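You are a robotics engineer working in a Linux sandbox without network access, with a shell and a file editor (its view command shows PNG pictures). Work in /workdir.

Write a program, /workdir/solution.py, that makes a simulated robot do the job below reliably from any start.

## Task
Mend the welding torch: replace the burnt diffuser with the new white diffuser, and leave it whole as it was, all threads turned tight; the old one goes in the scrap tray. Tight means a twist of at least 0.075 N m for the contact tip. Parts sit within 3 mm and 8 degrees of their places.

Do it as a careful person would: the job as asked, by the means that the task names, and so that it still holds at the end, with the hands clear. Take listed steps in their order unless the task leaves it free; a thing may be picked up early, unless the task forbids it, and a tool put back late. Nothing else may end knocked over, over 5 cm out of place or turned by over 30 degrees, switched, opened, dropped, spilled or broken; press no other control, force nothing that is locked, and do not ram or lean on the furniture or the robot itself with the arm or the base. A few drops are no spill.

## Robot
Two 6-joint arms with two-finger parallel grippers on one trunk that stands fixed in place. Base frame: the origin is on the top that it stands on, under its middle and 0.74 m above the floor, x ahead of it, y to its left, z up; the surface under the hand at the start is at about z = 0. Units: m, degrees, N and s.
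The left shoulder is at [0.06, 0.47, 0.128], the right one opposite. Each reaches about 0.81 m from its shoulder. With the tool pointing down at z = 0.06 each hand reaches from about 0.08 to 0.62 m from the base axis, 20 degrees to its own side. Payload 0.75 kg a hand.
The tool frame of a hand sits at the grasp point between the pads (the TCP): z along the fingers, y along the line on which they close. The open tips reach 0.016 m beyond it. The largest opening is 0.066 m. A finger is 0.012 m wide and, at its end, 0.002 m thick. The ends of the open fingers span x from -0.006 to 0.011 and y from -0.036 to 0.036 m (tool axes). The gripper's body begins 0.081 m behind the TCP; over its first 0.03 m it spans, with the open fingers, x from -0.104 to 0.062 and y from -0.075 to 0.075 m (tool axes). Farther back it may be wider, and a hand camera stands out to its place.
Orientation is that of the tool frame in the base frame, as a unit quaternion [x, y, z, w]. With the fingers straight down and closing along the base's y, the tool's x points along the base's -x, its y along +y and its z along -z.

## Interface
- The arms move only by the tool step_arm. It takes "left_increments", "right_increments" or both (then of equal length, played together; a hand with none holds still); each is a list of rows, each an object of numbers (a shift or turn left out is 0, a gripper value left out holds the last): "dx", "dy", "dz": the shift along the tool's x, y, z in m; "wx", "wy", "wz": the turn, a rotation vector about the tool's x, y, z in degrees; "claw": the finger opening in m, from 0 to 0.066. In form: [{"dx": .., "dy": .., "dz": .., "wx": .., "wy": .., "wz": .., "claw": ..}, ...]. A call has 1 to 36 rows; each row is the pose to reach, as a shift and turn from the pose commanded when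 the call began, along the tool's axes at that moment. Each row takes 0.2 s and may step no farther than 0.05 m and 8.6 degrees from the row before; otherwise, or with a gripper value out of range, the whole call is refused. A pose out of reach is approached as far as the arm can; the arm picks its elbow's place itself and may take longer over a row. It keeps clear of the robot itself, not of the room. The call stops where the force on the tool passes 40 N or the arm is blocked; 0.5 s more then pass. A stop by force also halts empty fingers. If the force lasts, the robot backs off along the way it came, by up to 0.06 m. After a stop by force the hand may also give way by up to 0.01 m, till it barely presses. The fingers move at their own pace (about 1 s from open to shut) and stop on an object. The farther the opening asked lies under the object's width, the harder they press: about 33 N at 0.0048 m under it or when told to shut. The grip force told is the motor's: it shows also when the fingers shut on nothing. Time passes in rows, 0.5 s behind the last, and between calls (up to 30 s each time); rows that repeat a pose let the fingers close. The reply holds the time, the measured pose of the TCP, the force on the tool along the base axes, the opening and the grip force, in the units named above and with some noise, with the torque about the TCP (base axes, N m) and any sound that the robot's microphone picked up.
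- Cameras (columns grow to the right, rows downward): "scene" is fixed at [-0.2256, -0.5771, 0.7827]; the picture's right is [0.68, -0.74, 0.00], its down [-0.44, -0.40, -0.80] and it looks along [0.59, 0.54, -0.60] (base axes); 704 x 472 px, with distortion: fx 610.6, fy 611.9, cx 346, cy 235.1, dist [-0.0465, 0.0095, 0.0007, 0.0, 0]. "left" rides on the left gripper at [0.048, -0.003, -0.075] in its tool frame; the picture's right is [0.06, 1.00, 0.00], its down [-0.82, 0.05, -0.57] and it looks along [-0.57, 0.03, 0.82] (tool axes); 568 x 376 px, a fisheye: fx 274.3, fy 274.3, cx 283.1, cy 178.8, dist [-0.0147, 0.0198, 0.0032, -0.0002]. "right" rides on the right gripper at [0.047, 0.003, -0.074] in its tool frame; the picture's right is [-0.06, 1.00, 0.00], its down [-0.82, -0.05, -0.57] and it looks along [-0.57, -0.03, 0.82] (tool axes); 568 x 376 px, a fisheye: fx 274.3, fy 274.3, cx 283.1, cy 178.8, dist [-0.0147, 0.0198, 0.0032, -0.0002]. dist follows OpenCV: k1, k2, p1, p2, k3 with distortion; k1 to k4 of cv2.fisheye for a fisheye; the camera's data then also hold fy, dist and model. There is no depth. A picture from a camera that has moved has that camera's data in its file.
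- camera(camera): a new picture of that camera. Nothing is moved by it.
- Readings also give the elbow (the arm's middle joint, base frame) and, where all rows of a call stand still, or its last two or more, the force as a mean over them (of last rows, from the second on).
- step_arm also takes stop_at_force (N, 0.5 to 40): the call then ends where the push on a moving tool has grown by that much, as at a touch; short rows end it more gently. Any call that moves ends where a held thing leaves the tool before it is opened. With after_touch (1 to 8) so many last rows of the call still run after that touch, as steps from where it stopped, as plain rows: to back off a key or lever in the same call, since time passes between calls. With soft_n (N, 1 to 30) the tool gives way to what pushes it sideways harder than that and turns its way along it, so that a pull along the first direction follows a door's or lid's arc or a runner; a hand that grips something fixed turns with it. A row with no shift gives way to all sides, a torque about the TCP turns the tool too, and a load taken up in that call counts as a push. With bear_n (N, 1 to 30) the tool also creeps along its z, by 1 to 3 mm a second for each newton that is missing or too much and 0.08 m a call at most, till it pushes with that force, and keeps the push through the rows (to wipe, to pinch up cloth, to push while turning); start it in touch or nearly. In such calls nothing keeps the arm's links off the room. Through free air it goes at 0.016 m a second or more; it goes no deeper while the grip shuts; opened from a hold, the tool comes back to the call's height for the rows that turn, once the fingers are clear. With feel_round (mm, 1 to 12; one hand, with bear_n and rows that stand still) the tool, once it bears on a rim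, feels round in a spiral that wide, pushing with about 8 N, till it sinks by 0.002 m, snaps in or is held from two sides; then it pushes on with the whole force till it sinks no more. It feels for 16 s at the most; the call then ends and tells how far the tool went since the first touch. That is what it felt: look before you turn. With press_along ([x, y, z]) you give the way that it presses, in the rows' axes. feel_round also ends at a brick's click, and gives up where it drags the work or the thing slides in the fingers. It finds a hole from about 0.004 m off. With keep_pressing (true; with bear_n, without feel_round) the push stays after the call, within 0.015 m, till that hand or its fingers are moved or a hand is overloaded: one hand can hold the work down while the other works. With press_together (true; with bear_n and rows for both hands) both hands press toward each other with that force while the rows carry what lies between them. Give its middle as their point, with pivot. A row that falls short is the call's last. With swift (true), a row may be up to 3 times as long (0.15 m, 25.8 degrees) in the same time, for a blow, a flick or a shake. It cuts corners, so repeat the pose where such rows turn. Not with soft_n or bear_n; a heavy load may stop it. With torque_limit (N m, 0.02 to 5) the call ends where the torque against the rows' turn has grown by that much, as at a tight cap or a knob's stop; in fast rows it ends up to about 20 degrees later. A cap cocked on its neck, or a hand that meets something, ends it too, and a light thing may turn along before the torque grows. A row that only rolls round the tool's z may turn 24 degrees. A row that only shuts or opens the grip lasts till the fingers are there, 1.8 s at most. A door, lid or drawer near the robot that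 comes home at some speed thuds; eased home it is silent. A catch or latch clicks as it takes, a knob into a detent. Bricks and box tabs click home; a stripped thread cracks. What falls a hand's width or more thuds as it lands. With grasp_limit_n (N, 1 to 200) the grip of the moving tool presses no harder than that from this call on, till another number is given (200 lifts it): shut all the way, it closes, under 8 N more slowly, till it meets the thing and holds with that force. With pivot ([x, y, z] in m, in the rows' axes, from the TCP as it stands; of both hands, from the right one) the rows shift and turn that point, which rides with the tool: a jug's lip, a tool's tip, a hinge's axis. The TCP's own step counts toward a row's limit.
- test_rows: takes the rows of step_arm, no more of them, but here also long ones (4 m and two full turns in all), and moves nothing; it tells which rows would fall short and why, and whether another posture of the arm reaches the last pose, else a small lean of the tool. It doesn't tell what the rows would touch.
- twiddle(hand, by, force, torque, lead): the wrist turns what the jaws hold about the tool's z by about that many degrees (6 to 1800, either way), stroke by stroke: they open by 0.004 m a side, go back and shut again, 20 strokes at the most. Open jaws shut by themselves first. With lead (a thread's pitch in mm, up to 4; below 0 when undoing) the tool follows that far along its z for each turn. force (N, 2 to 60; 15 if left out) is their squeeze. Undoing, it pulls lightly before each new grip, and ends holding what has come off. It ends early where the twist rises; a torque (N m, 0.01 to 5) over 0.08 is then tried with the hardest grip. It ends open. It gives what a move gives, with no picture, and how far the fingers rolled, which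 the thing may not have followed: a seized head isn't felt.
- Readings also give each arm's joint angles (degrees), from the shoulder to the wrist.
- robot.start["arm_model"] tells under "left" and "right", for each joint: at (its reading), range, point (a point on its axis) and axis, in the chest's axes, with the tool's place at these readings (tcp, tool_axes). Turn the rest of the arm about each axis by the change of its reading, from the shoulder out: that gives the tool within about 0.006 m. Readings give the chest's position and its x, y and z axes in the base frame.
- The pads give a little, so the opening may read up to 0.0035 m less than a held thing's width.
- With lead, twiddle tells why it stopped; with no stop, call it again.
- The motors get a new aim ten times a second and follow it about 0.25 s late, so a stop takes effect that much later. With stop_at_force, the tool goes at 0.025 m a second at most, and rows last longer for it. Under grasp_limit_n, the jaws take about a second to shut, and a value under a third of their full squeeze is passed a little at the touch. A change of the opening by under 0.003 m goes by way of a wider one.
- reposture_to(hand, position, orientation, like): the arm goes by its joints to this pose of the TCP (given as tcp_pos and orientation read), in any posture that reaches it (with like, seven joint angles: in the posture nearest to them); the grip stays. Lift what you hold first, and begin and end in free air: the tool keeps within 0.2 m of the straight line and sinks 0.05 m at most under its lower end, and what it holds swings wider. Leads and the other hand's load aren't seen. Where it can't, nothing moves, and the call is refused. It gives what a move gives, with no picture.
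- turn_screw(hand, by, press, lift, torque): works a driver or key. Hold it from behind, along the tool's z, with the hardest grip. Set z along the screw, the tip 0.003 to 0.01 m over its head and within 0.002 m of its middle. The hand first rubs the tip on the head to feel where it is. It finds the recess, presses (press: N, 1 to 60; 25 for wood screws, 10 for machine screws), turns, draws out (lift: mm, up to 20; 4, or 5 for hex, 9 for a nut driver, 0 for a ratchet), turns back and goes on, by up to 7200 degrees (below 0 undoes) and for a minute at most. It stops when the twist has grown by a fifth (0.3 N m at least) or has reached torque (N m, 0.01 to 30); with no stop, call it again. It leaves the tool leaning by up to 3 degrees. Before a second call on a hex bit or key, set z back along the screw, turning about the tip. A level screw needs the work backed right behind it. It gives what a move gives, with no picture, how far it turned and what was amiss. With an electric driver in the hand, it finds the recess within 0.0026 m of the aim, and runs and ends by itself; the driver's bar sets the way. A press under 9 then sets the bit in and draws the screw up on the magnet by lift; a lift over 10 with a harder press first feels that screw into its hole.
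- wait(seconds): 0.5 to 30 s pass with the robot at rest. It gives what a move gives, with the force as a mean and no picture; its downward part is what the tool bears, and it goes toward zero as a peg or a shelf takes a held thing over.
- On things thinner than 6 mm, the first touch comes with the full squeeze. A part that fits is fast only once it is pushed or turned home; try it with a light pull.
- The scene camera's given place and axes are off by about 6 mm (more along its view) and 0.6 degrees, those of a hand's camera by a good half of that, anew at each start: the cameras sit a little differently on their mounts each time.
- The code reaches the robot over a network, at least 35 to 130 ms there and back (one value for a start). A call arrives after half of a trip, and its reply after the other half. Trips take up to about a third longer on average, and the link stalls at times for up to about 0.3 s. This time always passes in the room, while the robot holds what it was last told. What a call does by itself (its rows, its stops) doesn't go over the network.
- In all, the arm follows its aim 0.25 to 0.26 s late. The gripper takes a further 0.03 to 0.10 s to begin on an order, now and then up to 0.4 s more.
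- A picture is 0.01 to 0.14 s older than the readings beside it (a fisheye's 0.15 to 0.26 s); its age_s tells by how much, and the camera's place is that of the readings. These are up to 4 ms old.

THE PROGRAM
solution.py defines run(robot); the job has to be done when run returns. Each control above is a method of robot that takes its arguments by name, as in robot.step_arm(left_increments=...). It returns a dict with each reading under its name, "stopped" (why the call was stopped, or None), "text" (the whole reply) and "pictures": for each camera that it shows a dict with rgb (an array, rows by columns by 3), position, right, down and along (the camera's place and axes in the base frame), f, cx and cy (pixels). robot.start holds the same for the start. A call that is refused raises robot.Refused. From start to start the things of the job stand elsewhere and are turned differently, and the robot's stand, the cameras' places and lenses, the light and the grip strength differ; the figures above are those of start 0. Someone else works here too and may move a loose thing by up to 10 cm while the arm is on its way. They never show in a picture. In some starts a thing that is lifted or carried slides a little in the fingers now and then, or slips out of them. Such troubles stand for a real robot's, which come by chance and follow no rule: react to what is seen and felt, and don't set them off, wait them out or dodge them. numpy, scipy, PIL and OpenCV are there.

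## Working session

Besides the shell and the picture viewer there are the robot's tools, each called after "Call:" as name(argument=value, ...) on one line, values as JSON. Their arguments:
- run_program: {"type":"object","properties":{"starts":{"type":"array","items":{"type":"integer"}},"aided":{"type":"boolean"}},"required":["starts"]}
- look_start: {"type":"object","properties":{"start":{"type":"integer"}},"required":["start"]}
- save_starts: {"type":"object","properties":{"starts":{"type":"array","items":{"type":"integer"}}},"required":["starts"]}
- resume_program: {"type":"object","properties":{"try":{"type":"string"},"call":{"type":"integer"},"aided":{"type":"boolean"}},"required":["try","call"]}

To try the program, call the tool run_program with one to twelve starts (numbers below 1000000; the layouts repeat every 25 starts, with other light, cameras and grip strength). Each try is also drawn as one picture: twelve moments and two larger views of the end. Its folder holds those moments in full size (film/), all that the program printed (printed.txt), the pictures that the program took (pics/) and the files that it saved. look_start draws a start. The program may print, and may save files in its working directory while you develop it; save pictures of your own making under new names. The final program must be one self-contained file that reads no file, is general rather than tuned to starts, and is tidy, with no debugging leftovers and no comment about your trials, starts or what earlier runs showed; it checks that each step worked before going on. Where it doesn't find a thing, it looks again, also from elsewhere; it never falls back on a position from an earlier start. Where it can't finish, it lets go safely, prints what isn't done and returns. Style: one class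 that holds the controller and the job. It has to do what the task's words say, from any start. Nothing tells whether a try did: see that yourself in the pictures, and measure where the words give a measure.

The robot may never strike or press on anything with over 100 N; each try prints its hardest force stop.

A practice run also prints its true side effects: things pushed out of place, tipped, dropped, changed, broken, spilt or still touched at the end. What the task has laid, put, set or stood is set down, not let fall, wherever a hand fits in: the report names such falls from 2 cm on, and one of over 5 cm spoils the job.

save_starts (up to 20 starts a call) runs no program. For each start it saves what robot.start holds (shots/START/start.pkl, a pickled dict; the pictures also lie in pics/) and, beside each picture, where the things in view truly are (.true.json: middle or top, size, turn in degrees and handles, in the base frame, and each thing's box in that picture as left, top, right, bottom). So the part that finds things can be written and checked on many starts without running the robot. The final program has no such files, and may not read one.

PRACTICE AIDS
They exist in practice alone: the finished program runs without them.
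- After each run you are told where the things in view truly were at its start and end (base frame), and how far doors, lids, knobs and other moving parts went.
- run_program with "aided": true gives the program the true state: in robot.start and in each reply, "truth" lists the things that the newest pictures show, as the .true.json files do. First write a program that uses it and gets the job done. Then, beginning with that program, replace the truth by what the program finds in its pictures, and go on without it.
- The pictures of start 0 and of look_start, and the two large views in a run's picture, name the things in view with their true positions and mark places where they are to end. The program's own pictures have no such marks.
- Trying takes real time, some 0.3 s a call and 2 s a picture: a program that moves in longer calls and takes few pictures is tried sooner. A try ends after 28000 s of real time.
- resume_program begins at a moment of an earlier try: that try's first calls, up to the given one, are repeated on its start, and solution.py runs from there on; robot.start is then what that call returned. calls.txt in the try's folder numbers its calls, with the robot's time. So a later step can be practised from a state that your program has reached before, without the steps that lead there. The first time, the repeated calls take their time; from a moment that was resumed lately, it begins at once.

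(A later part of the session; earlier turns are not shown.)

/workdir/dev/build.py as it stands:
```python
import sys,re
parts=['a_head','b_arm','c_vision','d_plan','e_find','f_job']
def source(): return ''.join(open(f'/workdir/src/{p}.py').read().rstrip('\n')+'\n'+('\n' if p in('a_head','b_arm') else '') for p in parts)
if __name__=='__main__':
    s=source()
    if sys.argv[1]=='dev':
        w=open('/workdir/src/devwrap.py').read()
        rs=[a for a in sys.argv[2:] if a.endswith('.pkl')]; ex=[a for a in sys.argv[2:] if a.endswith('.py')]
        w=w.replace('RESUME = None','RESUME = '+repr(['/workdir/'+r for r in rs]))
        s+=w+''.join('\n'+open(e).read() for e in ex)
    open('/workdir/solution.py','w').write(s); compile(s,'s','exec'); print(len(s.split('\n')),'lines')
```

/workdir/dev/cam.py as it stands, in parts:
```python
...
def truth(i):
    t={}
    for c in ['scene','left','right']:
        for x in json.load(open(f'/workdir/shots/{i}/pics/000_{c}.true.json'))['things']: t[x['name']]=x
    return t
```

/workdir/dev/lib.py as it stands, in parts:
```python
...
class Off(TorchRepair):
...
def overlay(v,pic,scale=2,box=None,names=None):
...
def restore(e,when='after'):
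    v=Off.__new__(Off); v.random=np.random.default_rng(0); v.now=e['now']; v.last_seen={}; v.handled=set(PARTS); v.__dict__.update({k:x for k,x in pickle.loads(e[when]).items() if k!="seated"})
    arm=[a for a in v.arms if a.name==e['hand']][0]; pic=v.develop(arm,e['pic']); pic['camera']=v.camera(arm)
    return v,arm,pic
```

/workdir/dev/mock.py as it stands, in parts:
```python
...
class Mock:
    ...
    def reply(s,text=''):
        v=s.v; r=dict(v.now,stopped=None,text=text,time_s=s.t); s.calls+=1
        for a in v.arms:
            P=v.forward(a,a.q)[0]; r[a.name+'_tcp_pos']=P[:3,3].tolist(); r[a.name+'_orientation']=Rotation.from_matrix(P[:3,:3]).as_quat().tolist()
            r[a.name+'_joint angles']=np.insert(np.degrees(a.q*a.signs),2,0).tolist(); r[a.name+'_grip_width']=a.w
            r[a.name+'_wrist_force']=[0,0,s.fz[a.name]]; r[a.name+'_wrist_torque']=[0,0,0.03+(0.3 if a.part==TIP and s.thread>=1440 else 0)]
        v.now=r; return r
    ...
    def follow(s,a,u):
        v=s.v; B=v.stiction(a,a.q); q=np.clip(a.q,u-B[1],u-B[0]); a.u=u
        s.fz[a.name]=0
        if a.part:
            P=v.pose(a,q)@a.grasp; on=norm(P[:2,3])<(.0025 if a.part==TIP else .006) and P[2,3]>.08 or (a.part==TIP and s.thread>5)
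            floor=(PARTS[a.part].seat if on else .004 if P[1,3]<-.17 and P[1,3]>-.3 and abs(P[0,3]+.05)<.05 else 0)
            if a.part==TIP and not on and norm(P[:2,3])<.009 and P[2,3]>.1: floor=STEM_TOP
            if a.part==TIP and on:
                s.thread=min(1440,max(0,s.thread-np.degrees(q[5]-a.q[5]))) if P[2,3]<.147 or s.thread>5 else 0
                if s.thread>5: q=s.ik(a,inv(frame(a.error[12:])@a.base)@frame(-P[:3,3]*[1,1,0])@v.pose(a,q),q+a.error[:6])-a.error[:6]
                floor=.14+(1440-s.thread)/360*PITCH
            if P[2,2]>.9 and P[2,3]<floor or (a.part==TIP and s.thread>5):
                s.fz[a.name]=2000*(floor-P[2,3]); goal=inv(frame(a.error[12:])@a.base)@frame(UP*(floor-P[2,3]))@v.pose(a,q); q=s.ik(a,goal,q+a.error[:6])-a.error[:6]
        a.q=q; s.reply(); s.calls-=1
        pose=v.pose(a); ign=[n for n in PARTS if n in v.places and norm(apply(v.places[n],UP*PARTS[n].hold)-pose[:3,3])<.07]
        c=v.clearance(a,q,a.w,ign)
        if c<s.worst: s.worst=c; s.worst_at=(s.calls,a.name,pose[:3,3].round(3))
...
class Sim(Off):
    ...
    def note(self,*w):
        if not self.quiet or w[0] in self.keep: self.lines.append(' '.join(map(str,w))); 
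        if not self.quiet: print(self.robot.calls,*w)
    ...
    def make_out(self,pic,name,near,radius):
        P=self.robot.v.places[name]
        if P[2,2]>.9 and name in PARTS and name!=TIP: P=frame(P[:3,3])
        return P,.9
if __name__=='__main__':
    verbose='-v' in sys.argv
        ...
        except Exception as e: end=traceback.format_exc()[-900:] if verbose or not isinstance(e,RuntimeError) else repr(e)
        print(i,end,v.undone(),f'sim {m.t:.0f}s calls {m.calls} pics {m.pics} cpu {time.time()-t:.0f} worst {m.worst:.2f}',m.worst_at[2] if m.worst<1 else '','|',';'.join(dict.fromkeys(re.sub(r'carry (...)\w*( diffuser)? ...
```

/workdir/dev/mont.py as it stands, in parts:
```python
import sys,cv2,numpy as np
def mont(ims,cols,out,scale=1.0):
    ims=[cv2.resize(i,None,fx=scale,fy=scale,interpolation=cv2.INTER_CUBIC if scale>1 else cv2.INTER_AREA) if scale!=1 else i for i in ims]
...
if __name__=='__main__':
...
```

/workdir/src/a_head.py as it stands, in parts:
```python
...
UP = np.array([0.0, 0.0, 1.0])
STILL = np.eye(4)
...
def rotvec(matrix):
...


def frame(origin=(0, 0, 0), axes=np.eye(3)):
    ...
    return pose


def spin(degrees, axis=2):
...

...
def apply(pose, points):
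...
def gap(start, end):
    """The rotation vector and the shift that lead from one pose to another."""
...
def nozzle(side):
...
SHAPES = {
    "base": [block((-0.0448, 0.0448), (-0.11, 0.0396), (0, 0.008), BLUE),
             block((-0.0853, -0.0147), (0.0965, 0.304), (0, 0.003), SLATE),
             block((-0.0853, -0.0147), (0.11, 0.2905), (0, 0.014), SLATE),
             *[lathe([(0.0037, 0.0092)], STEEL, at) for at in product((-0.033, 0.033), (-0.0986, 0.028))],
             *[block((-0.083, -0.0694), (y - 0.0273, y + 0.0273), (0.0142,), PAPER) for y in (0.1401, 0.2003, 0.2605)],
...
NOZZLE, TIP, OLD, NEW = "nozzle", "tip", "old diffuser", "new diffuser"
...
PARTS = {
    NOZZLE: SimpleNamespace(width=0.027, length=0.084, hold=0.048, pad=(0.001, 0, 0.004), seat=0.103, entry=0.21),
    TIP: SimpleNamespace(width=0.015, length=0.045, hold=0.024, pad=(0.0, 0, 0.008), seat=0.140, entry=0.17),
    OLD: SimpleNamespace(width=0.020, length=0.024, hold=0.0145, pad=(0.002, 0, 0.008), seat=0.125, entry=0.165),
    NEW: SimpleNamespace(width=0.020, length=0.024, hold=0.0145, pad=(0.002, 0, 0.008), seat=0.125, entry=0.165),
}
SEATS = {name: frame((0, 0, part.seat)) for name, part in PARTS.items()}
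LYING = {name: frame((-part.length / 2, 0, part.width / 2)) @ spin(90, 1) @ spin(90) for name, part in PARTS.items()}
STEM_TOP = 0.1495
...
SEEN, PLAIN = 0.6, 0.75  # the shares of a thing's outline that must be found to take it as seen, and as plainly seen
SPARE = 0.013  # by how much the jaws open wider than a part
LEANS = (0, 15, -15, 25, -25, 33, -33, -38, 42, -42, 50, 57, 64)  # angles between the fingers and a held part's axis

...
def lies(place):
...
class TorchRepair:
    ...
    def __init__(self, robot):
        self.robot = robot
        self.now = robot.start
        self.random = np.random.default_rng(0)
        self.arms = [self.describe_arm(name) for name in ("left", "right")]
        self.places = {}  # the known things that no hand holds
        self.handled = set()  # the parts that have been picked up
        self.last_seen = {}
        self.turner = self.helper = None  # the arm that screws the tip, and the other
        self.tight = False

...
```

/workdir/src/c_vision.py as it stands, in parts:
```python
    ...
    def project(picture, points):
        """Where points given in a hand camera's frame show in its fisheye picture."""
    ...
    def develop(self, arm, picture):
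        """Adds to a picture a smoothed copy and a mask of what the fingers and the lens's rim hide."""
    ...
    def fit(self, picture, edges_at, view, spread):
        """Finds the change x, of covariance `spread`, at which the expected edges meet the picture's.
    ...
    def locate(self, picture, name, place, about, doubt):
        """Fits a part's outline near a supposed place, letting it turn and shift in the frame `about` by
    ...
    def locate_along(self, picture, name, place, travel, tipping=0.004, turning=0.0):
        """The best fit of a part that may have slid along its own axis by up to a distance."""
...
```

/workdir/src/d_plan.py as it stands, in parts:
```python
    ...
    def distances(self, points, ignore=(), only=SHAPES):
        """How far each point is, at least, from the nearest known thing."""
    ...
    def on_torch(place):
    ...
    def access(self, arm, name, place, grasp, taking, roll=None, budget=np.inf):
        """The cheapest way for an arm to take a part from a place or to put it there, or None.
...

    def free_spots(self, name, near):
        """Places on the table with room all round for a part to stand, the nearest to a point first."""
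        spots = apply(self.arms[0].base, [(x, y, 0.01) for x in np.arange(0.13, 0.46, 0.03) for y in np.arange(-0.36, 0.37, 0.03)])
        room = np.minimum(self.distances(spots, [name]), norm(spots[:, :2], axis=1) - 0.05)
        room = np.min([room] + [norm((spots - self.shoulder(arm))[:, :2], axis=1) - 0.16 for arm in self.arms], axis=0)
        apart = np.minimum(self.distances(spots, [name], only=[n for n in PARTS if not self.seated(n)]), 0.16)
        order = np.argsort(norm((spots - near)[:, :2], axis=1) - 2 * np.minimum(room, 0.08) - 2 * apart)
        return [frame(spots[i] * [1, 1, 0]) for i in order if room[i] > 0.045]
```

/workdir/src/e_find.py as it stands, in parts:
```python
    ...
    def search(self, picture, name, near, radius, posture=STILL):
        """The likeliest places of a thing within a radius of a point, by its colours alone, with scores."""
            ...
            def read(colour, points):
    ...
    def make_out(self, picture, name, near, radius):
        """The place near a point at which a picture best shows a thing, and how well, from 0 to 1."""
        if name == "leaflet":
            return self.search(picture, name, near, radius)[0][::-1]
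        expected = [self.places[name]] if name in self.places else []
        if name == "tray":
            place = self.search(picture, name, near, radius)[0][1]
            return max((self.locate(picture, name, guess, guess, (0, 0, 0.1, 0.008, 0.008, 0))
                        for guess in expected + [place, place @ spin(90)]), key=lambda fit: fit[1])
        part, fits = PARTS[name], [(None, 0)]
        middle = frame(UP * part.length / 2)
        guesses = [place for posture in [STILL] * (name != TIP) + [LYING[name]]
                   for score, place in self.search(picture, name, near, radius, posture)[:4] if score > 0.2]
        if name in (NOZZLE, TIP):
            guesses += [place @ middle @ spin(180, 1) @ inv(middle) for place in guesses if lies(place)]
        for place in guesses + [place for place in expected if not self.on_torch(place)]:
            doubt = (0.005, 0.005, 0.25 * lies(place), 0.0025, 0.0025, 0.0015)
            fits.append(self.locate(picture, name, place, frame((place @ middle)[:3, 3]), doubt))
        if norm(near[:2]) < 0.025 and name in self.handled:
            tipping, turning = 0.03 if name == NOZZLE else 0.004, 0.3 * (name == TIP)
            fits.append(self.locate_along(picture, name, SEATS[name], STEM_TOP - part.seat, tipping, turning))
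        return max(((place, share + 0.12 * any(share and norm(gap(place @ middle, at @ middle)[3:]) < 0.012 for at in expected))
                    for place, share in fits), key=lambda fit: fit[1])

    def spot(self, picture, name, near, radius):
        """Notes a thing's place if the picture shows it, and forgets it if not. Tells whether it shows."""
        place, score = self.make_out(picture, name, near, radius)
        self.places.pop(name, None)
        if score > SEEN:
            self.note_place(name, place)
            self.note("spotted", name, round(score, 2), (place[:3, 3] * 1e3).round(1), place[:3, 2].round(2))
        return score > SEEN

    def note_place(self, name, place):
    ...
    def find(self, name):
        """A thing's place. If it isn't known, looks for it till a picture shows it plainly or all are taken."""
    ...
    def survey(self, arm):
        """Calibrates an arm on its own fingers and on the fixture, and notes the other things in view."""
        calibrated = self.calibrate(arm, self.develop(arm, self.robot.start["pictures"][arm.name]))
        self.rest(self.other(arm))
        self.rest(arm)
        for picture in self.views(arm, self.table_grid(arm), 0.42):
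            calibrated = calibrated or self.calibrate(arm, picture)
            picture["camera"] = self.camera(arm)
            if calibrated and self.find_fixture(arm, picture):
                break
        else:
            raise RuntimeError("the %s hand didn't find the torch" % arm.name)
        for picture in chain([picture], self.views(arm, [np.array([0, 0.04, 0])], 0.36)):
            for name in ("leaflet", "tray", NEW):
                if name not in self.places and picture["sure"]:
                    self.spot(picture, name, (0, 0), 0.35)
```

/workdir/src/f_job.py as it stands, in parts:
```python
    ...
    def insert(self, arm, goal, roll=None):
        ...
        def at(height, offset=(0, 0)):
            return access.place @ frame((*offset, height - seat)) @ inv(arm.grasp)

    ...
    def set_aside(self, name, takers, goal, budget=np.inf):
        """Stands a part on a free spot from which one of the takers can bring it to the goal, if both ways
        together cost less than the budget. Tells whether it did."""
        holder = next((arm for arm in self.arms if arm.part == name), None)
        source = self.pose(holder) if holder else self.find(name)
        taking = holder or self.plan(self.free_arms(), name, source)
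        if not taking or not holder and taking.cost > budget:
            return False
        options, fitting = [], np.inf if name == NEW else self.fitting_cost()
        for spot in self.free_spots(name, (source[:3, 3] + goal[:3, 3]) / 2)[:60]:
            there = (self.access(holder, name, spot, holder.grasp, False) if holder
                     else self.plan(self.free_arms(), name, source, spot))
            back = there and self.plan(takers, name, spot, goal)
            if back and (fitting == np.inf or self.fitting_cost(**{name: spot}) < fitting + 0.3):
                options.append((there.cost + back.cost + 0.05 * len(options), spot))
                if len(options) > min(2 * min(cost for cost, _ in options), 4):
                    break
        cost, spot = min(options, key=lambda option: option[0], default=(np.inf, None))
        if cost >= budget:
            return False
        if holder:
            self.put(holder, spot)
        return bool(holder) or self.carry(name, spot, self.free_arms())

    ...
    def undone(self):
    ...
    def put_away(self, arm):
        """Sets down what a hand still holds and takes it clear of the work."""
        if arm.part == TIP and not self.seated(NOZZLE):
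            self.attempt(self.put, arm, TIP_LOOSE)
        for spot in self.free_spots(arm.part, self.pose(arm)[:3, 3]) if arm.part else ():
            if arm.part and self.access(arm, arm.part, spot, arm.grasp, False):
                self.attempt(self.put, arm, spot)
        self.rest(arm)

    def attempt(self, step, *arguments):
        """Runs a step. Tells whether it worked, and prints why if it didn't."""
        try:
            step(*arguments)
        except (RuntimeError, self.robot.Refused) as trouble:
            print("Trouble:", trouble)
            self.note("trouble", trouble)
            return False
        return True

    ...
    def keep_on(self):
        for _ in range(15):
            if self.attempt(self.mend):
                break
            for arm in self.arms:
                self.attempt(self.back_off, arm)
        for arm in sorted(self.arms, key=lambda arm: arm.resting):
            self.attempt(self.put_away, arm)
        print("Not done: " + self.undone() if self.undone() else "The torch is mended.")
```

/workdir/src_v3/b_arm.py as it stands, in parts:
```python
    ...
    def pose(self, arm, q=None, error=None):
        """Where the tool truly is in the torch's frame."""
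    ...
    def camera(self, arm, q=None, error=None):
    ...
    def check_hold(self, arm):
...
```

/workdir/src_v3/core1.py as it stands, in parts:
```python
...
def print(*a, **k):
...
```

```bash
cd /workdir && cat > dev/t15.py <<'EOF'
exec(open('/workdir/dev/lib.py').read())
Off.quiet=True
L=pickle.load(open('/workdir/runs/025_start1/log.pkl','rb'))[8:26]
pickle.dump(L,open('/tmp/lying_nozzle.pkl','wb'))
truthP=frame(np.array([67,-31,0])/1e3)@spin(-86)@LYING[NOZZLE]
for col in ((185,185,188),(170,155,165),(160,145,158),(150,135,150),(200,180,195)):
    SHAPES['lying nozzle']=nozzle(col); out=[]
    for e in L:
        v,arm,pic=restore(e); v.places.pop(NOZZLE,None)
        mid=frame(apply(truthP,UP*.042))
        P,s=v.locate(pic,NOZZLE,truthP,mid,(0.005,0.005,.25,.0025,.0025,.0015))
        out.append(f"{s:.2f}/{norm(apply(P,UP*.042)-mid[:3,3])*1e3:.0f}")
    print(col,*out)
SHAPES['lying nozzle']=nozzle((170,155,165)); ims=[]
for e in L[:4]:
    v,arm,pic=restore(e); v.places[NOZZLE]=truthP
    uv=np.int32(v.project(pic,apply(inv(pic['camera'])@truthP,UP*.042)))
    ims.append(overlay(v,pic,5,(uv[0]-55,uv[1]-30,uv[0]+55,uv[1]+30)))
L=pickle.load(open('/workdir/runs/025_start7/log.pkl','rb'))
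SHAPES['lying nozzle']=nozzle((185,185,188))
for k in (16,17):
    v,arm,pic=restore(L[k]); c=v.places.pop(NOZZLE)[:3,3]; v.places[NOZZLE],s=v.make_out(pic,NOZZLE,c+[.05,.03,0],.25); ims.append(overlay(v,pic,1))
mont(ims,2,'/tmp/a.png')
EOF
python3 dev/t15.py
```

```text
(185, 185, 188) 0.61/1 0.65/1 0.79/1 0.72/0 0.53/3 0.65/1 0.50/2 0.00/0 0.62/1 0.72/0 0.31/2 0.70/1 0.00/0 0.00/0 0.69/4 0.57/1 0.52/1 0.69/1
(170, 155, 165) 0.52/1 0.65/1 0.51/1 0.61/0 0.44/2 0.53/1 0.47/2 0.00/0 0.55/1 0.62/0 0.31/3 0.71/1 0.00/0 0.00/0 0.66/4 0.60/1 0.44/1 0.61/1
(160, 145, 158) 0.50/1 0.38/5 0.51/1 0.50/1 0.49/1 0.30/2 0.40/2 0.00/0 0.33/1 0.40/4 0.26/3 0.56/1 0.00/0 0.00/0 0.63/4 0.42/1 0.41/1 0.51/1
(150, 135, 150) 0.42/9 0.37/6 0.08/2 0.26/3 0.31/2 0.41/8 0.20/2 0.00/0 0.38/8 0.42/5 0.23/3 0.39/3 0.00/0 0.00/0 0.31/2 0.48/1 0.37/1 0.46/1
(200, 180, 195) 0.59/1 0.66/1 0.72/1 0.70/0 0.44/2 0.64/1 0.50/2 0.00/0 0.59/1 0.72/0 0.31/2 0.70/1 0.00/0 0.00/0 0.69/4 0.60/1 0.52/1 0.65/1
```

View /tmp/a.png

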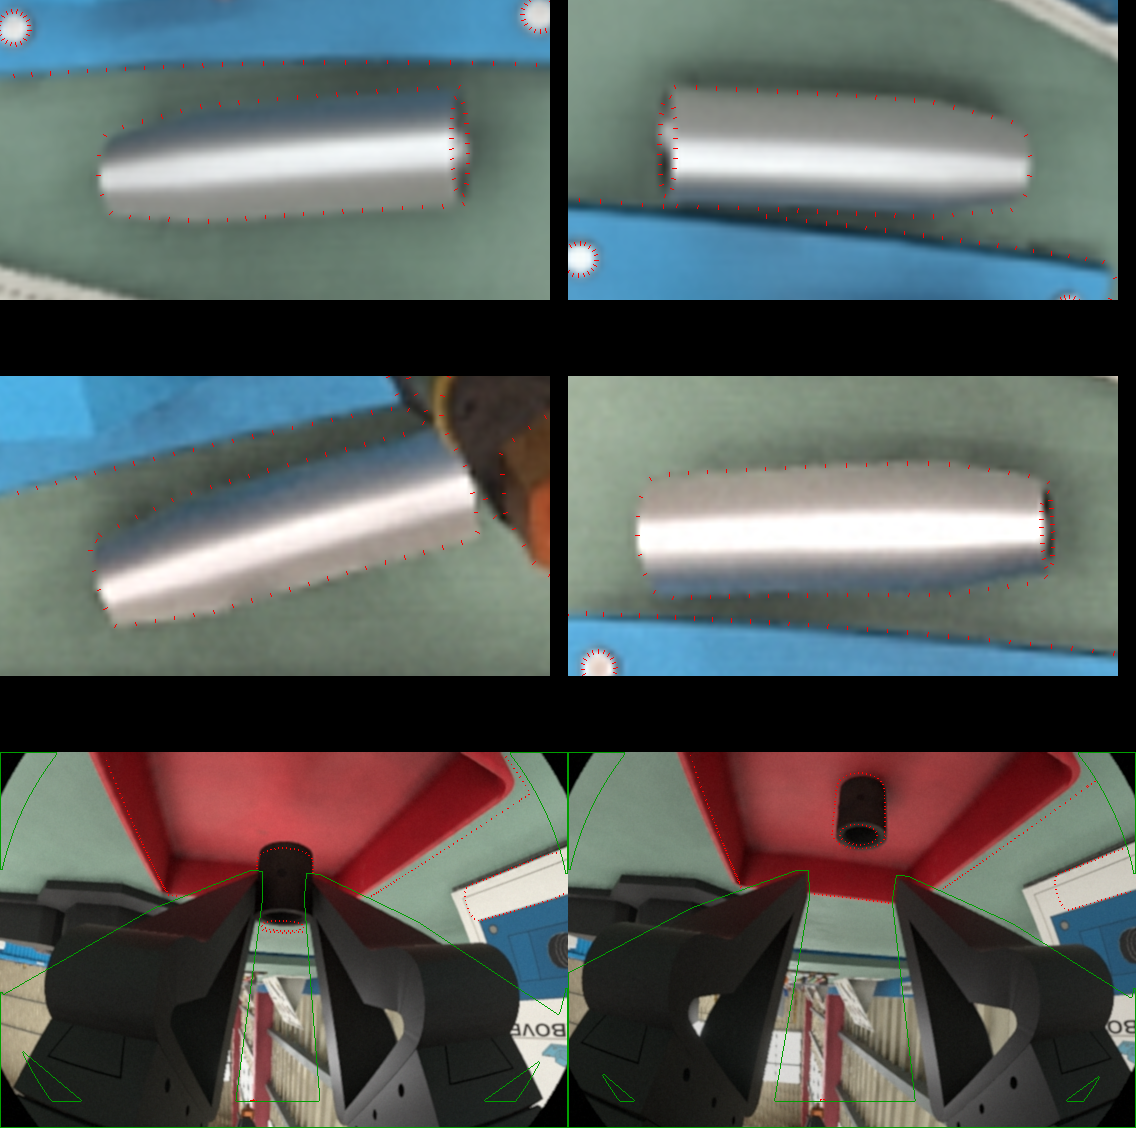

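```bash
cd /workdir && cat > dev/sub.py <<'EOF'
def sub(p,a,b,n=1):
    s=open(p).read(); assert s.count(a)==n,(p,a,s.count(a)); open(p,'w').write(s.replace(a,b))
A,B,C,D,E,F=[f'/workdir/src/{x}.py' for x in ('a_head','b_arm','c_vision','d_plan','e_find','f_job')]
EOF
python3 - <<'EOF'
exec(open('dev/sub.py').read())
s=open(E).read(); i=s.index("        part, fits = PARTS[name], [(None, 0)]"); j=s.index("    def spot(")
s=s[:i]+'''        part, fits = PARTS[name], [(None, 0)]
        middle = frame(UP * part.length / 2)
        guesses = [place for posture in [STILL] * (name != TIP) + [LYING[name]]
                   for score, place in self.search(picture, name, near, radius, posture)[:4] if score > 0.2]
        if name in (NOZZLE, TIP):
            guesses += [place @ middle @ spin(180, 1) @ inv(middle) for place in guesses if lies(place)]
        for place in guesses + [place for place in expected if not self.on_torch(place)]:
            shift = max(0.0025, 0.06 * part.length * lies(place))
            doubt = (0.005, 0.005, 0.25 * lies(place), shift, shift, 0.0015)
            place, share = self.locate(picture, name, place, frame((place @ middle)[:3, 3]), doubt)
            if self.distances((place @ middle)[None, :3, 3], [name])[0] > 0.002:
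                fits.append((place, share + 0.1 * (name == NOZZLE and lies(place))))  # one side mirrors its shadow
        if norm(near[:2]) < 0.025 and name in self.handled:
            tipping, turning = 0.03 if name == NOZZLE else 0.004, 0.3 * (name == TIP)
            fits.append(self.locate_along(picture, name, SEATS[name], STEM_TOP - part.seat, tipping, turning))
        return max(((place, share + 0.12 * any(share and norm(gap(place @ middle, at @ middle)[3:]) < 0.012 for at in expected))
                    for place, share in fits), key=lambda fit: fit[1])

'''+s[j:]
open(E,'w').write(s)
sub(A,"LEANS = (0, 15, -15, 25, -25, 33, -33, -38, 42, -42, 50, 57, 64)  # angles between the fingers and a held part's axis",
      "LEANS = (0, 15, -15, 25, -25, 33, -33, -38, 42, -42, 50, 57, 64, 90, -90)  # between the fingers and a part's axis")
sub(F,"return access.place @ frame((*offset, height - seat)) @ inv(arm.grasp)","return frame(UP * (height - seat)) @ access.place @ frame((*offset, 0)) @ inv(arm.grasp)")
sub(F,'''        """Stands a part on a free spot from which one of the takers can bring it to the goal, if both ways
        together cost less than the budget. Tells whether it did."""
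        holder = next((arm for arm in self.arms if arm.part == name), None)
        source = self.pose(holder) if holder else self.find(name)
''','''        """Sets a part on a free spot from which one of the takers can bring it to the goal, if both ways
        together cost less than the budget. A lying part may also be laid another way. Tells whether it did."""
        holder = next((arm for arm in self.arms if arm.part == name), None)
        source = self.pose(holder) @ holder.grasp if holder else self.find(name)
''')
sub(F,'''        for spot in self.free_spots(name, (source[:3, 3] + goal[:3, 3]) / 2)[:60]:
''','''        for spot in self.free_spots(name, (source[:3, 3] + goal[:3, 3]) / 2, lies(source)):
''')
sub(F,'''        for spot in self.free_spots(arm.part, self.pose(arm)[:3, 3]) if arm.part else ():''','''        for spot in self.free_spots(arm.part, self.pose(arm)[:3, 3], True) if arm.part else ():''')
sub(D,'''    def free_spots(self, name, near):
        """Places on the table with room all round for a part to stand, the nearest to a point first."""''','''    def free_spots(self, name, near, lying):
        """Places on the table with room all round for a part to stand, and then to lie, the nearest to a point first."""''')
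sub(D,'''        return [frame(spots[i] * [1, 1, 0]) for i in order if room[i] > 0.045]
''','''        spots = [frame(spots[i] * [1, 1, 0]) for i in order if room[i] > 0.045][:60]
        laid = [spot @ spin(heading) @ LYING[name] for spot in spots[:40:4] for heading in range(0, 360, 45)]
        return spots * (name != TIP or not lying) + laid * bool(lying)
''')
EOF
OMP_NUM_THREADS=1 python3 dev/t14.py 025_start1:73 > /tmp/o1 & OMP_NUM_THREADS=1 python3 dev/t14.py 025_start7:0 > /tmp/o2; wait; cat /tmp/o1 /tmp/o2; cat dev/mc.py
```

```text
025_start1 8 vis 0.33 tilt 90 score 0.71 (array([ 1.,  0., -1.]), array([ 0.07, -1.  , -0.  ])) 0.9s
025_start1 9 vis 0.33 tilt 90 score 0.59 (array([-5.,  0., -0.]), array([-0.03,  1.  ,  0.  ])) 0.7s
025_start1 10 vis 0.32 tilt 90 score 0.87 (array([ 1.,  0., -0.]), array([ 0.07, -1.  , -0.  ])) 0.6s
025_start1 11 vis 0.29 tilt 90 score 0.82 (array([ 0., -0., -0.]), array([ 0.08, -1.  ,  0.  ])) 0.7s
025_start1 12 vis 0.35 tilt 90 score 0.52 (array([ 21., -30.,  -1.]), array([ 1.  , -0.05,  0.  ])) 0.8s
025_start1 13 --- 0.32 tilt 90 score 0.75 (array([ 0.,  1., -0.]), array([ 0.08, -1.  , -0.  ])) 0.7s
025_start1 14 vis 0.43 tilt 90 score 0.65 (array([ 20., -35.,  -1.]), array([ 0.02, -1.  , -0.  ])) 0.8s
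025_start1 15 --- 0.35 tilt 90 score 0.33 (array([-123.,  235.,   42.]), array([ 0., -0.,  1.])) 0.4s
025_start1 16 --- 0.32 tilt 90 score 0.73 (array([ 0., -1., -1.]), array([ 0.07, -1.  , -0.  ])) 0.7s
025_start1 17 vis 0.35 tilt 90 score 0.82 (array([-0.,  0., -1.]), array([ 0.07, -1.  ,  0.  ])) 0.7s
025_start1 18 vis 0.38 tilt 90 score 0.63 (array([1., 0., 0.]), array([-0.14,  0.99,  0.  ])) 1.0s
025_start1 19 vis 0.36 tilt 90 score 0.8 (array([ 0., -1., -1.]), array([ 0.08, -1.  ,  0.  ])) 0.8s
025_start7 10 vis 0.16 tilt 0 score 0.83 (array([-2.,  1., -1.]), array([-0., -0.,  1.])) 0.9s
025_start7 11 vis 0.28 tilt 0 score 0.88 (array([-0., -0.,  0.]), array([-0.,  0.,  1.])) 0.6s
025_start7 12 vis 0.23 tilt 0 score 0.89 (array([-0., -0.,  0.]), array([-0.,  0.,  1.])) 0.6s
025_start7 13 --- 0.22 tilt 0 score 0.25 (array([ -33., -166.,   -0.]), array([ 0., -0.,  1.])) 0.5s
025_start7 14 --- 0.19 tilt 0 score 0.87 (array([-1.,  1.,  0.]), array([-0.,  0.,  1.])) 0.6s
025_start7 15 vis 0.24 tilt 0 score 0.82 (array([-2.,  1.,  0.]), array([0., 0., 1.])) 0.7s
025_start7 16 --- 0.14 tilt 0 score 0.89 (array([ 234., -206.,  -25.]), array([ 0.12,  0.99, -0.  ])) 0.9s
025_start7 17 --- 0.14 tilt 0 score 0.91 (array([ 235., -207.,  -25.]), array([ 0.11,  0.99, -0.  ])) 0.9s
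025_start7 18 vis 0.24 tilt 0 score 0.81 (array([-2.,  1.,  0.]), array([0., 0., 1.])) 0.7s
025_start7 19 --- 0.17 tilt 0 score 0.23 (array([ 67., 265., -14.]), array([-1.  , -0.09,  0.  ])) 0.7s
025_start7 20 --- 0.26 tilt 0 score 0.17 (array([231., 143.,   1.]), array([ 0., -0.,  1.])) 0.8s
025_start7 21 vis 0.25 tilt 0 score 0.87 (array([-0.,  0.,  0.]), array([-0.,  0.,  1.])) 0.7s
import sys; sys.argv,args=sys.argv[:1],sys.argv[1:]
src=open('/workdir/dev/mock.py').read().split("if __name__")[0]; exec(src)
rng=np.random.default_rng(int(args[0])); n=int(args[1])
for i in map(int,args[2:]):
    m=Mock(i); v=m.v; home=v.places[NEW][:3,3].copy(); v.turner=v.helper=None
    ways=[v.access(a,TIP,SEATS[TIP],v.grasp_for(TIP,0),True) for a in v.arms]
    turner=v.arms[int(np.argmin([w.cost if w else np.inf for w in ways]))]
    out=[]; k=0; t=time.time()
    while k<n:
        a=rng.uniform(0,2*np.pi); p=home*[1,1,0]+rng.uniform(.03,.1)*np.array([np.cos(a),np.sin(a),0])*(k>0)+(k==0)*rng.normal(size=3)*[.002,.002,0]
        ring=lathe([(.0105,0)]).points
        for z in (0,.008,.014):
            d=[v.distances(np.vstack([ring+p+[0,0,z+h] for h in (.0005,.012,.024)]),[NEW]).min()]
            if d[0]>0 and (z==0 or v.distances((p+[0,0,z-.0005])[None],only=('base',))[0]<0): break
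        else: 
            if k==0: k+=1
            continue
        k+=1
        v.places[NEW]=frame(p+[0,0,z]); plan=v.plan(v.arms,NEW,v.places[NEW])
        if not plan:
            places=v.places; v.places={a:b for a,b in places.items() if a not in (NOZZLE,)}; plan2=v.plan(v.arms,NEW,v.places[NEW]); v.places=places
            out.append(f"{'noz' if plan2 else 'NONE'}{((p+[0,0,z])*1e3).round().astype(int).tolist()}")
        elif plan.cost>2: out.append(f"{plan.cost:.1f}{((p+[0,0,z])*1e3).round().astype(int).tolist()}")
    print(i,'home',(home*1e3).round().astype(int).tolist(),'leaf',(v.places['leaflet'][:2,3]*1e3).round().astype(int).tolist(),' '.join(out),f'{time.time()-t:.0f}s',flush=True)
```

```bash
cd /workdir && cat > dev/t16.py <<'EOF'
exec(open('/workdir/dev/lib.py').read())
import glob
for run in sorted(glob.glob('runs/02[35]_start*')):
    L=pickle.load(open(run+'/log.pkl','rb')); e=L[min(8,len(L)-1)]; st=pickle.loads(e['after']); i=int(run.split('start')[1])
    T=truth(i); o=np.array(T['gas nozzle']['centre'])*[1,1,0]; l=T['torch leaflet']
    P=frame(np.array(l['centre'])*[1,1,0]-o)@spin(l['yaw']+90)@frame((-.0965,0,0)); Q=st['places']['leaflet']
    d=inv(P)@Q; print(run,(P[:2,3]*1e3).round(),'off',(d[:2,3]*1e3).round(),np.degrees(rotvec(d)[2]).round(1), l['size'])
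L=pickle.load(open('runs/025_start7/log.pkl','rb')); v,arm,pic=restore(L[16]); Off.quiet=True
c=v.places.pop(NOZZLE)[:3,3]; P,s=v.make_out(pic,NOZZLE,c+[.05,.03,0],.25); m=apply(P,UP*.042); print(m, apply(inv(v.places['leaflet']),m), v.distances(m[None]))
EOF
python3 dev/t16.py
```

```text
runs/023_start0 [107. -78.] off [-6.  6.] -0.4 [0.42, 0.193, 0.265]
runs/023_start10 [119. -74.] off [-4. -2.] 0.4 [0.42, 0.193, 0.265]
runs/023_start12 [179. -54.] off [-5.  4.] -0.1 [0.42, 0.193, 0.265]
runs/023_start14 [73. 20.] off [ 0. -8.] 1.9 [0.42, 0.193, 0.265]
runs/023_start16 [191. -49.] off [-5.  5.] -0.3 [0.42, 0.193, 0.265]
runs/023_start2 [117.  60.] off [ 1. -9.] 0.6 [0.42, 0.193, 0.265]
runs/023_start3 [ 74. -66.] off [-1.  7.] -0.4 [0.42, 0.193, 0.265]
runs/023_start4 [131.  35.] off [2. 2.] 1.1 [0.42, 0.193, 0.265]
runs/023_start7 [124. -86.] off [-5.  2.] 0.4 [0.42, 0.193, 0.265]
runs/023_start8 [112. 117.] off [-4. -7.] 0.1 [0.42, 0.193, 0.265]
runs/025_start0 [107. -78.] off [-5. 94.] -0.2 [0.42, 0.193, 0.265]
runs/025_start1 [109. -52.] off [-2. -4.] 0.7 [0.42, 0.193, 0.265]
runs/025_start14 [73. 20.] off [-0. -9.] 0.4 [0.42, 0.193, 0.265]
runs/025_start15 [164. -15.] off [-0. -2.] 1.5 [0.42, 0.193, 0.265]
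runs/025_start17 [125. 148.] off [-1. -9.] 1.2 [0.42, 0.193, 0.265]
runs/025_start18 [184.  39.] off [-2. -8.] -0.6 [0.42, 0.193, 0.265]
runs/025_start19 [ 94. 113.] off [  1. -10.] 0.7 [0.42, 0.193, 0.265]
runs/025_start20 [116.  89.] off [-2. 34.] -0.6 [0.42, 0.193, 0.265]
runs/025_start5 [ 67. -41.] off [-1. -2.] 0.1 [0.42, 0.193, 0.265]
runs/025_start6 [142.  -7.] off [-6. 28.] -0.3 [0.42, 0.193, 0.265]
runs/025_start7 [124. -86.] off [-2. -3.] 1.1 [0.42, 0.193, 0.265]
runs/025_start9 [82.  5.] off [-1. -3.] 0.8 [0.42, 0.193, 0.265]
[ 0.1123 -0.2382  0.0166] [ 0.0061 -0.1498  0.0166] [0.0021]
```

```bash
cd /workdir && python3 - <<'EOF'
exec(open('dev/sub.py').read())
sub(E,"[name])[0] > 0.002:","[name])[0] > part.width / 2 - 0.005:")
EOF
cat > dev/t16.py <<'EOF'
exec(open('/workdir/dev/lib.py').read())
import glob,re
Off.quiet=True
for run in sorted(glob.glob('runs/02[35]_start*'))[int(sys.argv[1])::2]:
    L=pickle.load(open(run+'/log.pkl','rb')); i=int(run.split('start')[1])
    end=int(re.search(r'MARK surveyed call (\d+)',open(run+'/debug.txt').read()).group(1))
    T=truth(i); o=np.array(T['gas nozzle']['centre'])*[1,1,0]; l=T['torch leaflet']
    P=frame(np.array(l['centre'])*[1,1,0]-o)@spin(l['yaw']+90)@frame((-.0965,0,0)); out=[]
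    for k,e in enumerate(L):
        if e['call']>end: break
        v,arm,pic=restore(e)
        if not arm.tied:
            v2,arm2,_=restore(L[k+1],'before'); arm2=v2.arms[arm is v.arms[1]]
            if not arm2.tied: continue
            v2.now=v.now; v,arm=v2,arm2; pic=v.develop(arm,e['pic']); pic['camera']=v.camera(arm)
        for rep in range(2):
            Q,s=v.make_out(pic,'leaflet',(0,0),.35); d=inv(P)@Q; out.append(f"{s:.2f}:{d[0,3]*1e3:.0f},{d[1,3]*1e3:.0f}")
        out.append('|')
    print(run[5:],*out,flush=True)
EOF
OMP_NUM_THREADS=1 python3 dev/t16.py 0 > /tmp/o1 & OMP_NUM_THREADS=1 python3 dev/t16.py 1 > /tmp/o2; wait; cat /tmp/o1 /tmp/o2
```

```text
023_start0 0.78:-5,6 0.77:0,-3 | 0.83:-1,4 0.84:-5,3 | 0.74:-3,-13 0.74:-3,-14 | 0.71:2,-0 0.71:1,-14 | 0.52:-1,-71 0.54:7,-39 | 0.26:-5,16 0.30:-5,5 |
023_start12 0.86:-5,5 0.86:-5,5 | 0.80:-4,2 0.80:-6,2 | 0.29:-298,-195 0.26:-321,191 | 0.80:2,2 0.80:2,2 | 0.63:8,-71 0.62:8,-77 | 0.19:-59,62 0.19:-333,328 |
023_start16 0.81:3,6 0.81:2,6 | 0.83:4,7 0.83:4,8 | 0.22:-404,-146 0.41:-535,-309 | 0.78:5,7 0.78:5,7 | 0.82:3,8 0.82:4,7 | 0.24:-516,306 0.25:-528,316 |
023_start3 0.66:-0,6 0.65:-4,8 | 0.58:-1,6 0.61:-5,-2 | 0.95:-1,-1 0.95:-1,1 | 0.71:2,5 0.72:2,3 | 0.65:3,-2 0.65:-6,-1 | 0.92:-1,1 0.92:-1,-0 |
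023_start7 0.95:-4,1 0.96:-4,2 | 0.84:-1,6 0.84:-1,7 | 0.71:-6,-20 0.71:-6,-24 | 0.85:-1,-6 0.85:1,6 | 0.73:3,2 0.74:4,1 | 0.33:-294,-72 0.35:-258,-95 |
025_start0 0.81:-5,-3 0.74:1,-9 | 0.82:0,4 0.80:-5,3 | 0.74:-3,-13 0.74:-3,-11 | 0.72:2,-30 0.71:2,-29 | 0.51:7,-39 0.52:-6,-33 | 0.20:-276,374 0.19:-5,-243 |
025_start14 0.92:-0,-7 0.92:0,-7 | 0.74:-0,-5 0.75:1,-12 | 0.86:-1,2 0.86:-0,-0 | 0.82:0,-7 0.82:0,-9 | 0.61:1,5 0.61:1,5 | 0.87:-1,-0 0.87:-0,-8 |
025_start17 0.95:-0,-8 0.95:-2,-9 | 0.62:1,0 0.62:-1,-13 | 0.58:-6,-8 0.60:-10,-10 | 0.82:-1,2 0.82:-1,3 | 0.64:26,-38 0.62:29,-39 | 0.46:-9,-6 0.46:-9,-7 |
025_start19 0.74:2,-10 0.73:1,-12 | 0.64:1,-2 0.64:7,-154 | 0.82:-5,2 0.81:-4,-6 | 0.82:2,-1 0.82:3,-0 | 0.79:2,-11 0.81:2,-0 | 0.85:-4,-8 0.86:-5,-4 |
025_start5 0.75:-1,-3 0.75:-1,-3 | 0.77:1,-5 0.78:0,-1 | 0.89:-2,2 0.89:-1,-5 | 0.59:-13,10 0.56:5,1 | 0.64:1,-4 0.64:1,-5 | 0.72:-1,-3 0.72:-0,-4 |
025_start7 0.95:-4,-3 0.95:-3,-2 | 0.82:-2,9 0.83:-5,4 | 0.71:-6,-24 0.71:-6,-23 | 0.86:-1,2 0.86:-1,8 | 0.75:2,0 0.75:2,0 | 0.31:-3,12 0.32:-258,-100 |
023_start10 0.92:-4,-3 0.93:-4,-3 | 0.84:0,0 0.84:0,1 | 0.72:-1,-10 0.72:-1,-10 | 0.94:-5,-1 0.93:0,2 | 0.64:-0,8 0.63:3,1 | 0.37:-4,-104 0.37:-3,-228 |
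023_start14 0.83:1,-8 0.83:-0,-3 | 0.77:-7,2 0.77:-7,1 | 0.83:0,-0 0.84:0,-1 | 0.81:-0,-8 0.81:1,-8 | 0.61:1,4 0.61:1,5 | 0.86:1,-10 0.86:0,-11 |
023_start2 0.85:2,4 0.85:1,-9 | 0.73:2,-17 0.73:4,-45 | 0.37:-9,-7 0.37:-9,-10 | 0.88:1,-2 0.88:2,-0 | 0.74:-1,-1 0.74:-0,-1 | 0.60:-10,12 0.60:-11,14 |
023_start4 0.79:2,2 0.78:3,-40 | 0.73:1,4 0.73:-0,-54 | 0.45:-12,-8 0.45:-12,-7 | 0.81:4,-2 0.81:2,-6 | 0.65:1,2 0.64:3,-12 | 0.23:-421,-372 0.30:-467,-390 |
023_start8 0.92:-1,-5 0.92:-5,1 | 0.71:1,-50 0.74:1,5 | 0.52:-7,2 0.52:-6,4 | 0.96:0,-1 0.96:1,-1 | 0.82:-2,-6 0.82:-2,1 | 0.76:-6,1 0.76:-6,2 |
025_start1 0.93:-4,-4 0.93:-4,-5 | 0.91:0,-0 0.91:-0,0 | 0.76:-4,-4 0.76:-4,-7 | 0.71:2,3 0.70:2,2 | 0.65:-5,3 0.65:-6,2 | 0.63:-8,-5 0.63:-5,-4 |
025_start15 0.92:-1,-2 0.92:-0,-2 | 0.76:-0,43 0.76:1,29 | 0.33:-308,163 0.30:-309,-216 | 0.80:-1,-1 0.80:0,-2 | 0.77:1,-1 0.77:1,23 | 0.23:-340,260 0.23:-343,258 |
025_start18 0.82:-3,-6 0.81:-2,-7 | 0.79:2,-6 0.79:2,-20 | 0.23:-349,-297 0.22:-351,-295 | 0.79:1,-26 0.79:2,2 | 0.79:2,-30 0.79:-3,-1 | 0.35:-309,-209 0.35:-331,-214 |
025_start20 0.76:-1,6 0.76:-4,-49 | 0.71:1,-13 0.70:0,14 | 0.55:-7,-3 0.55:-3,-3 | 0.79:1,-6 0.79:0,-6 | 0.65:5,1 0.65:4,-1 | 0.41:-6,4 0.39:-7,2 |
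025_start6 0.79:-6,14 0.79:0,13 | 0.75:0,83 0.74:1,97 | 0.29:-296,-173 0.29:-299,-172 | 0.83:3,-4 0.84:-4,3 | 0.65:2,0 0.65:2,0 | 0.37:-19,8 0.41:-36,22 |
025_start9 0.93:0,-5 0.92:-0,-3 | 0.75:2,-4 0.75:2,-4 | 0.84:-1,-12 0.84:-5,4 | 0.73:1,-4 0.73:1,-4 | 0.66:-5,-2 0.63:1,-2 | 0.92:-2,4 0.86:-1,7 |
```

```bash
cd /workdir && python3 - <<'EOF'
exec(open('dev/sub.py').read())
sub(E,'''            for name in ("leaflet", "tray", NEW):
                if name not in self.places and picture["sure"]:
                    self.spot(picture, name, (0, 0), 0.35)
''','''            for name in ("leaflet", "tray", NEW) if picture["sure"] else ():
                place, score = self.make_out(picture, name, (0, 0), 0.35)
                if score > self.best_sighting.get(name, SEEN):
                    self.best_sighting[name] = score
                    self.note_place(name, place)
                    self.note("sighted", name, round(score, 2), (place[:3, 3] * 1e3).round(1), place[:3, 2].round(2))
''')
sub(A,'''        self.last_seen = {}
''','''        self.last_seen, self.best_sighting = {}, {}
        self.troubles = []
''')
sub(F,'''            print("Trouble:", trouble)
''','''            print("Trouble:", trouble)
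            self.troubles.append(str(trouble))
''')
sub(F,'''        for _ in range(15):
            if self.attempt(self.mend):
                break
            for arm in self.arms:
                self.attempt(self.back_off, arm)
''','''        while not self.attempt(self.mend):
            hopeless = self.troubles.count(self.troubles[-1]) > 4 or len(self.troubles) > 20
            for arm in self.arms:
                self.attempt(self.back_off, arm)
            if hopeless:
                break
''')
sub('dev/mock.py',"            if P[2,2]>.9 and P[2,3]<floor or","            if abs(P[2,2])<.5: floor+=PARTS[a.part].width/2\n            if (P[2,2]>.9 or abs(P[2,2])<.1) and P[2,3]<floor or")
sub('dev/mock.py',"        P=self.robot.v.places[name]\n","        P=self.robot.v.places[name]\n        if name in PARTS and lies(P):\n            c=apply(P,UP*PARTS[name].length/2); P=frame(c-UP*PARTS[name].width/2)@spin(np.degrees(np.arctan2(P[1,2],P[0,2])))@LYING[name]\n")
sub('dev/mock.py',"        return P,.9","        return P,.9+.001*self.robot.pics")
EOF
cat > dev/mdrop.py <<'EOF'
# mock with a part dropped at a random lying place: mdrop.py seed layouts...
import sys; sys.argv,args=sys.argv[:1],sys.argv[1:]
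exec(open('/workdir/dev/mock.py').read().split("if __name__")[0])
verbose='-v' in args; args=[a for a in args if a!='-v']
class Drop(Sim):
    tag=None
    def mark(self,tag): self.tag=tag
    def drive(self,arm,commands,claw=None):
        super().drive(arm,commands,claw)
        if self.drop and arm.part==self.drop[0] and self.tag==self.drop[1] and sys._getframe(1).f_code.co_name=='travel':
            n=arm.part; v=self.robot.v; t=v.arms[arm.name=='right']; t.part=None; t.w=0; self.drop=None
            for _ in range(999):
                P=frame(self.pose(arm)[:3,3]*[.5,.5,0]+self.rng.normal(size=3)*[.06,.06,0])@spin(self.rng.uniform(0,360))@LYING[n]
                b=apply(inv(arm.base),P[:3,3])
                if v.distances(apply(P,np.vstack([p.points for p in SHAPES[n]]))).min()>0 and b[0]>.08: break
            v.places[n]=P; self.lines.append(f"DROP {n} {(apply(P,UP*PARTS[n].length/2)[:2]*1e3).round()} {np.degrees(np.arctan2(P[1,2],P[0,2])):.0f}")
            self.now=self.robot.reply(); self.check_hold(arm)
for i in map(int,args[1:]):
    m=Mock(i); v=m.ctl=Drop(m); v.lines=[]; v.quiet=not verbose; t=time.time(); end='ok'; v.rng=np.random.default_rng([int(args[0]),i])
    v.drop=[(NOZZLE,'nozzle'),(TIP,'old'),(NOZZLE,'close'),(TIP,'screw'),(NEW,'new'),(OLD,'old')][(i+int(args[0]))%6]
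    try:
        with contextlib.redirect_stdout(sys.stdout if verbose else io.StringIO()): v.run()
    except Exception as e: end=traceback.format_exc()[-900:]
    print(i,end,v.undone(),f'calls {m.calls} cpu {time.time()-t:.0f} worst {m.worst:.2f}','|',';'.join(dict.fromkeys(re.sub(r'carry (...)\w*( diffuser)? (.)\w* (\S+ \S+) .*',r'\1 \3 \4',l) for l in v.lines if not verbose)),flush=True)
EOF
OMP_NUM_THREADS=1 timeout 560 python3 dev/mdrop.py 0 1 3 5 6 7 8 9 10 11 12 > /tmp/o1 2>&1 & OMP_NUM_THREADS=1 timeout 560 python3 dev/mdrop.py 0 13 15 17 18 19 20 21 22 23 24 > /tmp/o2 2>&1; wait; cat /tmp/o1 /tmp/o2 | cut -c1-330
```

```text
1 ok  calls 332 cpu 14 worst 1.41 | noz l 0 0.03;old r 15 0.31;DROP tip [-69. 343.] 0;trouble the tip slipped out of the fingers;new l -15 0.65;tip l 57 1.48
3 ok  calls 353 cpu 15 worst 1.17 | noz l 15 0.26;old r 25 0.68;new r -33 1.1;DROP tip [-93. -67.] 163;trouble the tip slipped out of the fingers;tip r 57 1.56
5 ok  calls 321 cpu 18 worst 0.73 | noz r 15 0.26;old l 42 0.78;DROP old diffuser [ -91. -124.] 133;trouble the old diffuser slipped out of the fingers;new l 25 0.63;old r -33 2.58
6 ok the nozzle isn't back on calls 271 cpu 16 worst 1.41 | new l 0 0.0;noz l 0 0.0;DROP nozzle [  47. -115.] -153;trouble the nozzle slipped out of the fingers;old r 25 0.69;new r 25 0.45;trouble not done yet: the nozzle isn't back on
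7 ok  calls 345 cpu 16 worst 0.56 | noz l 15 0.26;old l 42 0.96;DROP tip [  25. -331.] 164;trouble the tip slipped out of the fingers;old r 0 0.01;new l 0 0.02;tip r 64 3.57
8 ok the nozzle isn't back on calls 291 cpu 26 worst 1.16 | new l 0 1.01;noz l 0 0.01;old r 15 0.35;new r 15 0.26;DROP nozzle [-91.  94.] 148;trouble the nozzle slipped out of the fingers;trouble not done yet: the nozzle isn't back on
9 ok the tip isn't tightened; the nozzle isn't back on calls 191 cpu 12 worst 1.33 | noz l 15 0.26;old r 0 0.02;new r 33 0.67;DROP tip [-51.  59.] -121;trouble the tip slipped out of the fingers;trouble the tip can't be brought back to the torch
10 ok  calls 425 cpu 101 worst 0.70 | new l 0 0.01;noz l 0 0.01;old r 15 0.31;new r 42 1.63;DROP new diffuser [-55.  55.] 116;trouble the new diffuser slipped out of the fingers;trouble one hand alone can't swap the diffusers;new l 64 3.35;new r -38 2.58
11 ok  calls 319 cpu 15 worst 0.72 | noz l 0 0.01;old r 15 0.39;DROP old diffuser [-100. -147.] 153;trouble the old diffuser slipped out of the fingers;new r 15 0.28;old r -33 2.55
12 ok  calls 345 cpu 18 worst 1.29 | new l -15 0.44;noz l 0 0.02;DROP nozzle [-119.  -11.] 76;trouble the nozzle slipped out of the fingers;old r 33 0.94;new r 33 0.68;noz l 64 1.94
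13 ok the tip isn't tightened; the nozzle isn't back on calls 1032 cpu 22 worst 1.22 | noz l 15 0.26;old r 0 0.01;DROP tip [ 63. 324.] 144;trouble the tip slipped out of the fingers;new l 0 0.03;tip l -90 1.53;tip l 57 1.9;trouble the tip doesn't go on
15 ok  calls 353 cpu 14 worst 0.83 | noz l 0 0.01;old r 15 0.36;new r 25 0.43;DROP tip [109. -66.] -170;trouble the tip slipped out of the fingers;tip r 64 2.77
17 ok  calls 342 cpu 18 worst 0.69 | new l 0 0.03;noz l 0 0.03;old r 33 0.96;DROP old diffuser [-110. -106.] 41;trouble the old diffuser slipped out of the fingers;new r 33 0.58;old l -33 2.66
18 ok  calls 338 cpu 39 worst 1.43 | new l -25 2.04;noz l 15 0.26;DROP nozzle [-149.  -64.] -176;trouble the nozzle slipped out of the fingers;old r 0 0.06;new r 15 0.28;noz r 57 1.62
19 ok  calls 374 cpu 21 worst 1.29 | new l 15 1.05;noz l 15 0.25;old r 25 0.69;DROP tip [-124.  287.] 171;trouble the tip slipped out of the fingers;new l 0 0.01;tip l 57 1.94
20 ok the nozzle isn't back on calls 305 cpu 19 worst 1.63 | new l 0 0.01;noz l 0 0.01;old r 15 0.3;new r 15 0.26;DROP nozzle [56.  9.] -75;trouble the nozzle slipped out of the fingers;trouble not done yet: the nozzle isn't back on
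21 ok  calls 376 cpu 15 worst 1.36 | new l 0 0.04;noz l 0 0.04;old r 25 0.71;new r 25 0.44;DROP tip [-87. -12.] 132;trouble the tip slipped out of the fingers;tip l 64 2.22
22 ok the new diffuser isn't on; the tip isn't tightened; the nozzle isn't back on calls 436 cpu 35 worst 1.15 | new l 15 1.84;noz l 0 0.01;old r 33 0.96;new r 33 0.58;DROP new diffuser [-13.  59.] -165;trouble the new diffuser slipped out of the fingers;trouble one hand alone can't swap the diffusers
23 ok  calls 383 cpu 23 worst 0.91 | new l 0 0.29;noz l 0 0.05;old r 25 0.71;DROP old diffuser [-146. -128.] -96;trouble the old diffuser slipped out of the fingers;new r 25 0.43;old r 57 2.57;old r 0 0.02
24 ok  calls 327 cpu 17 worst 1.40 | new l 0 0.02;noz l 15 0.26;DROP nozzle [-128.   48.] -165;trouble the nozzle slipped out of the fingers;old r 25 0.69;new r 25 0.45;noz l 57 1.67
```

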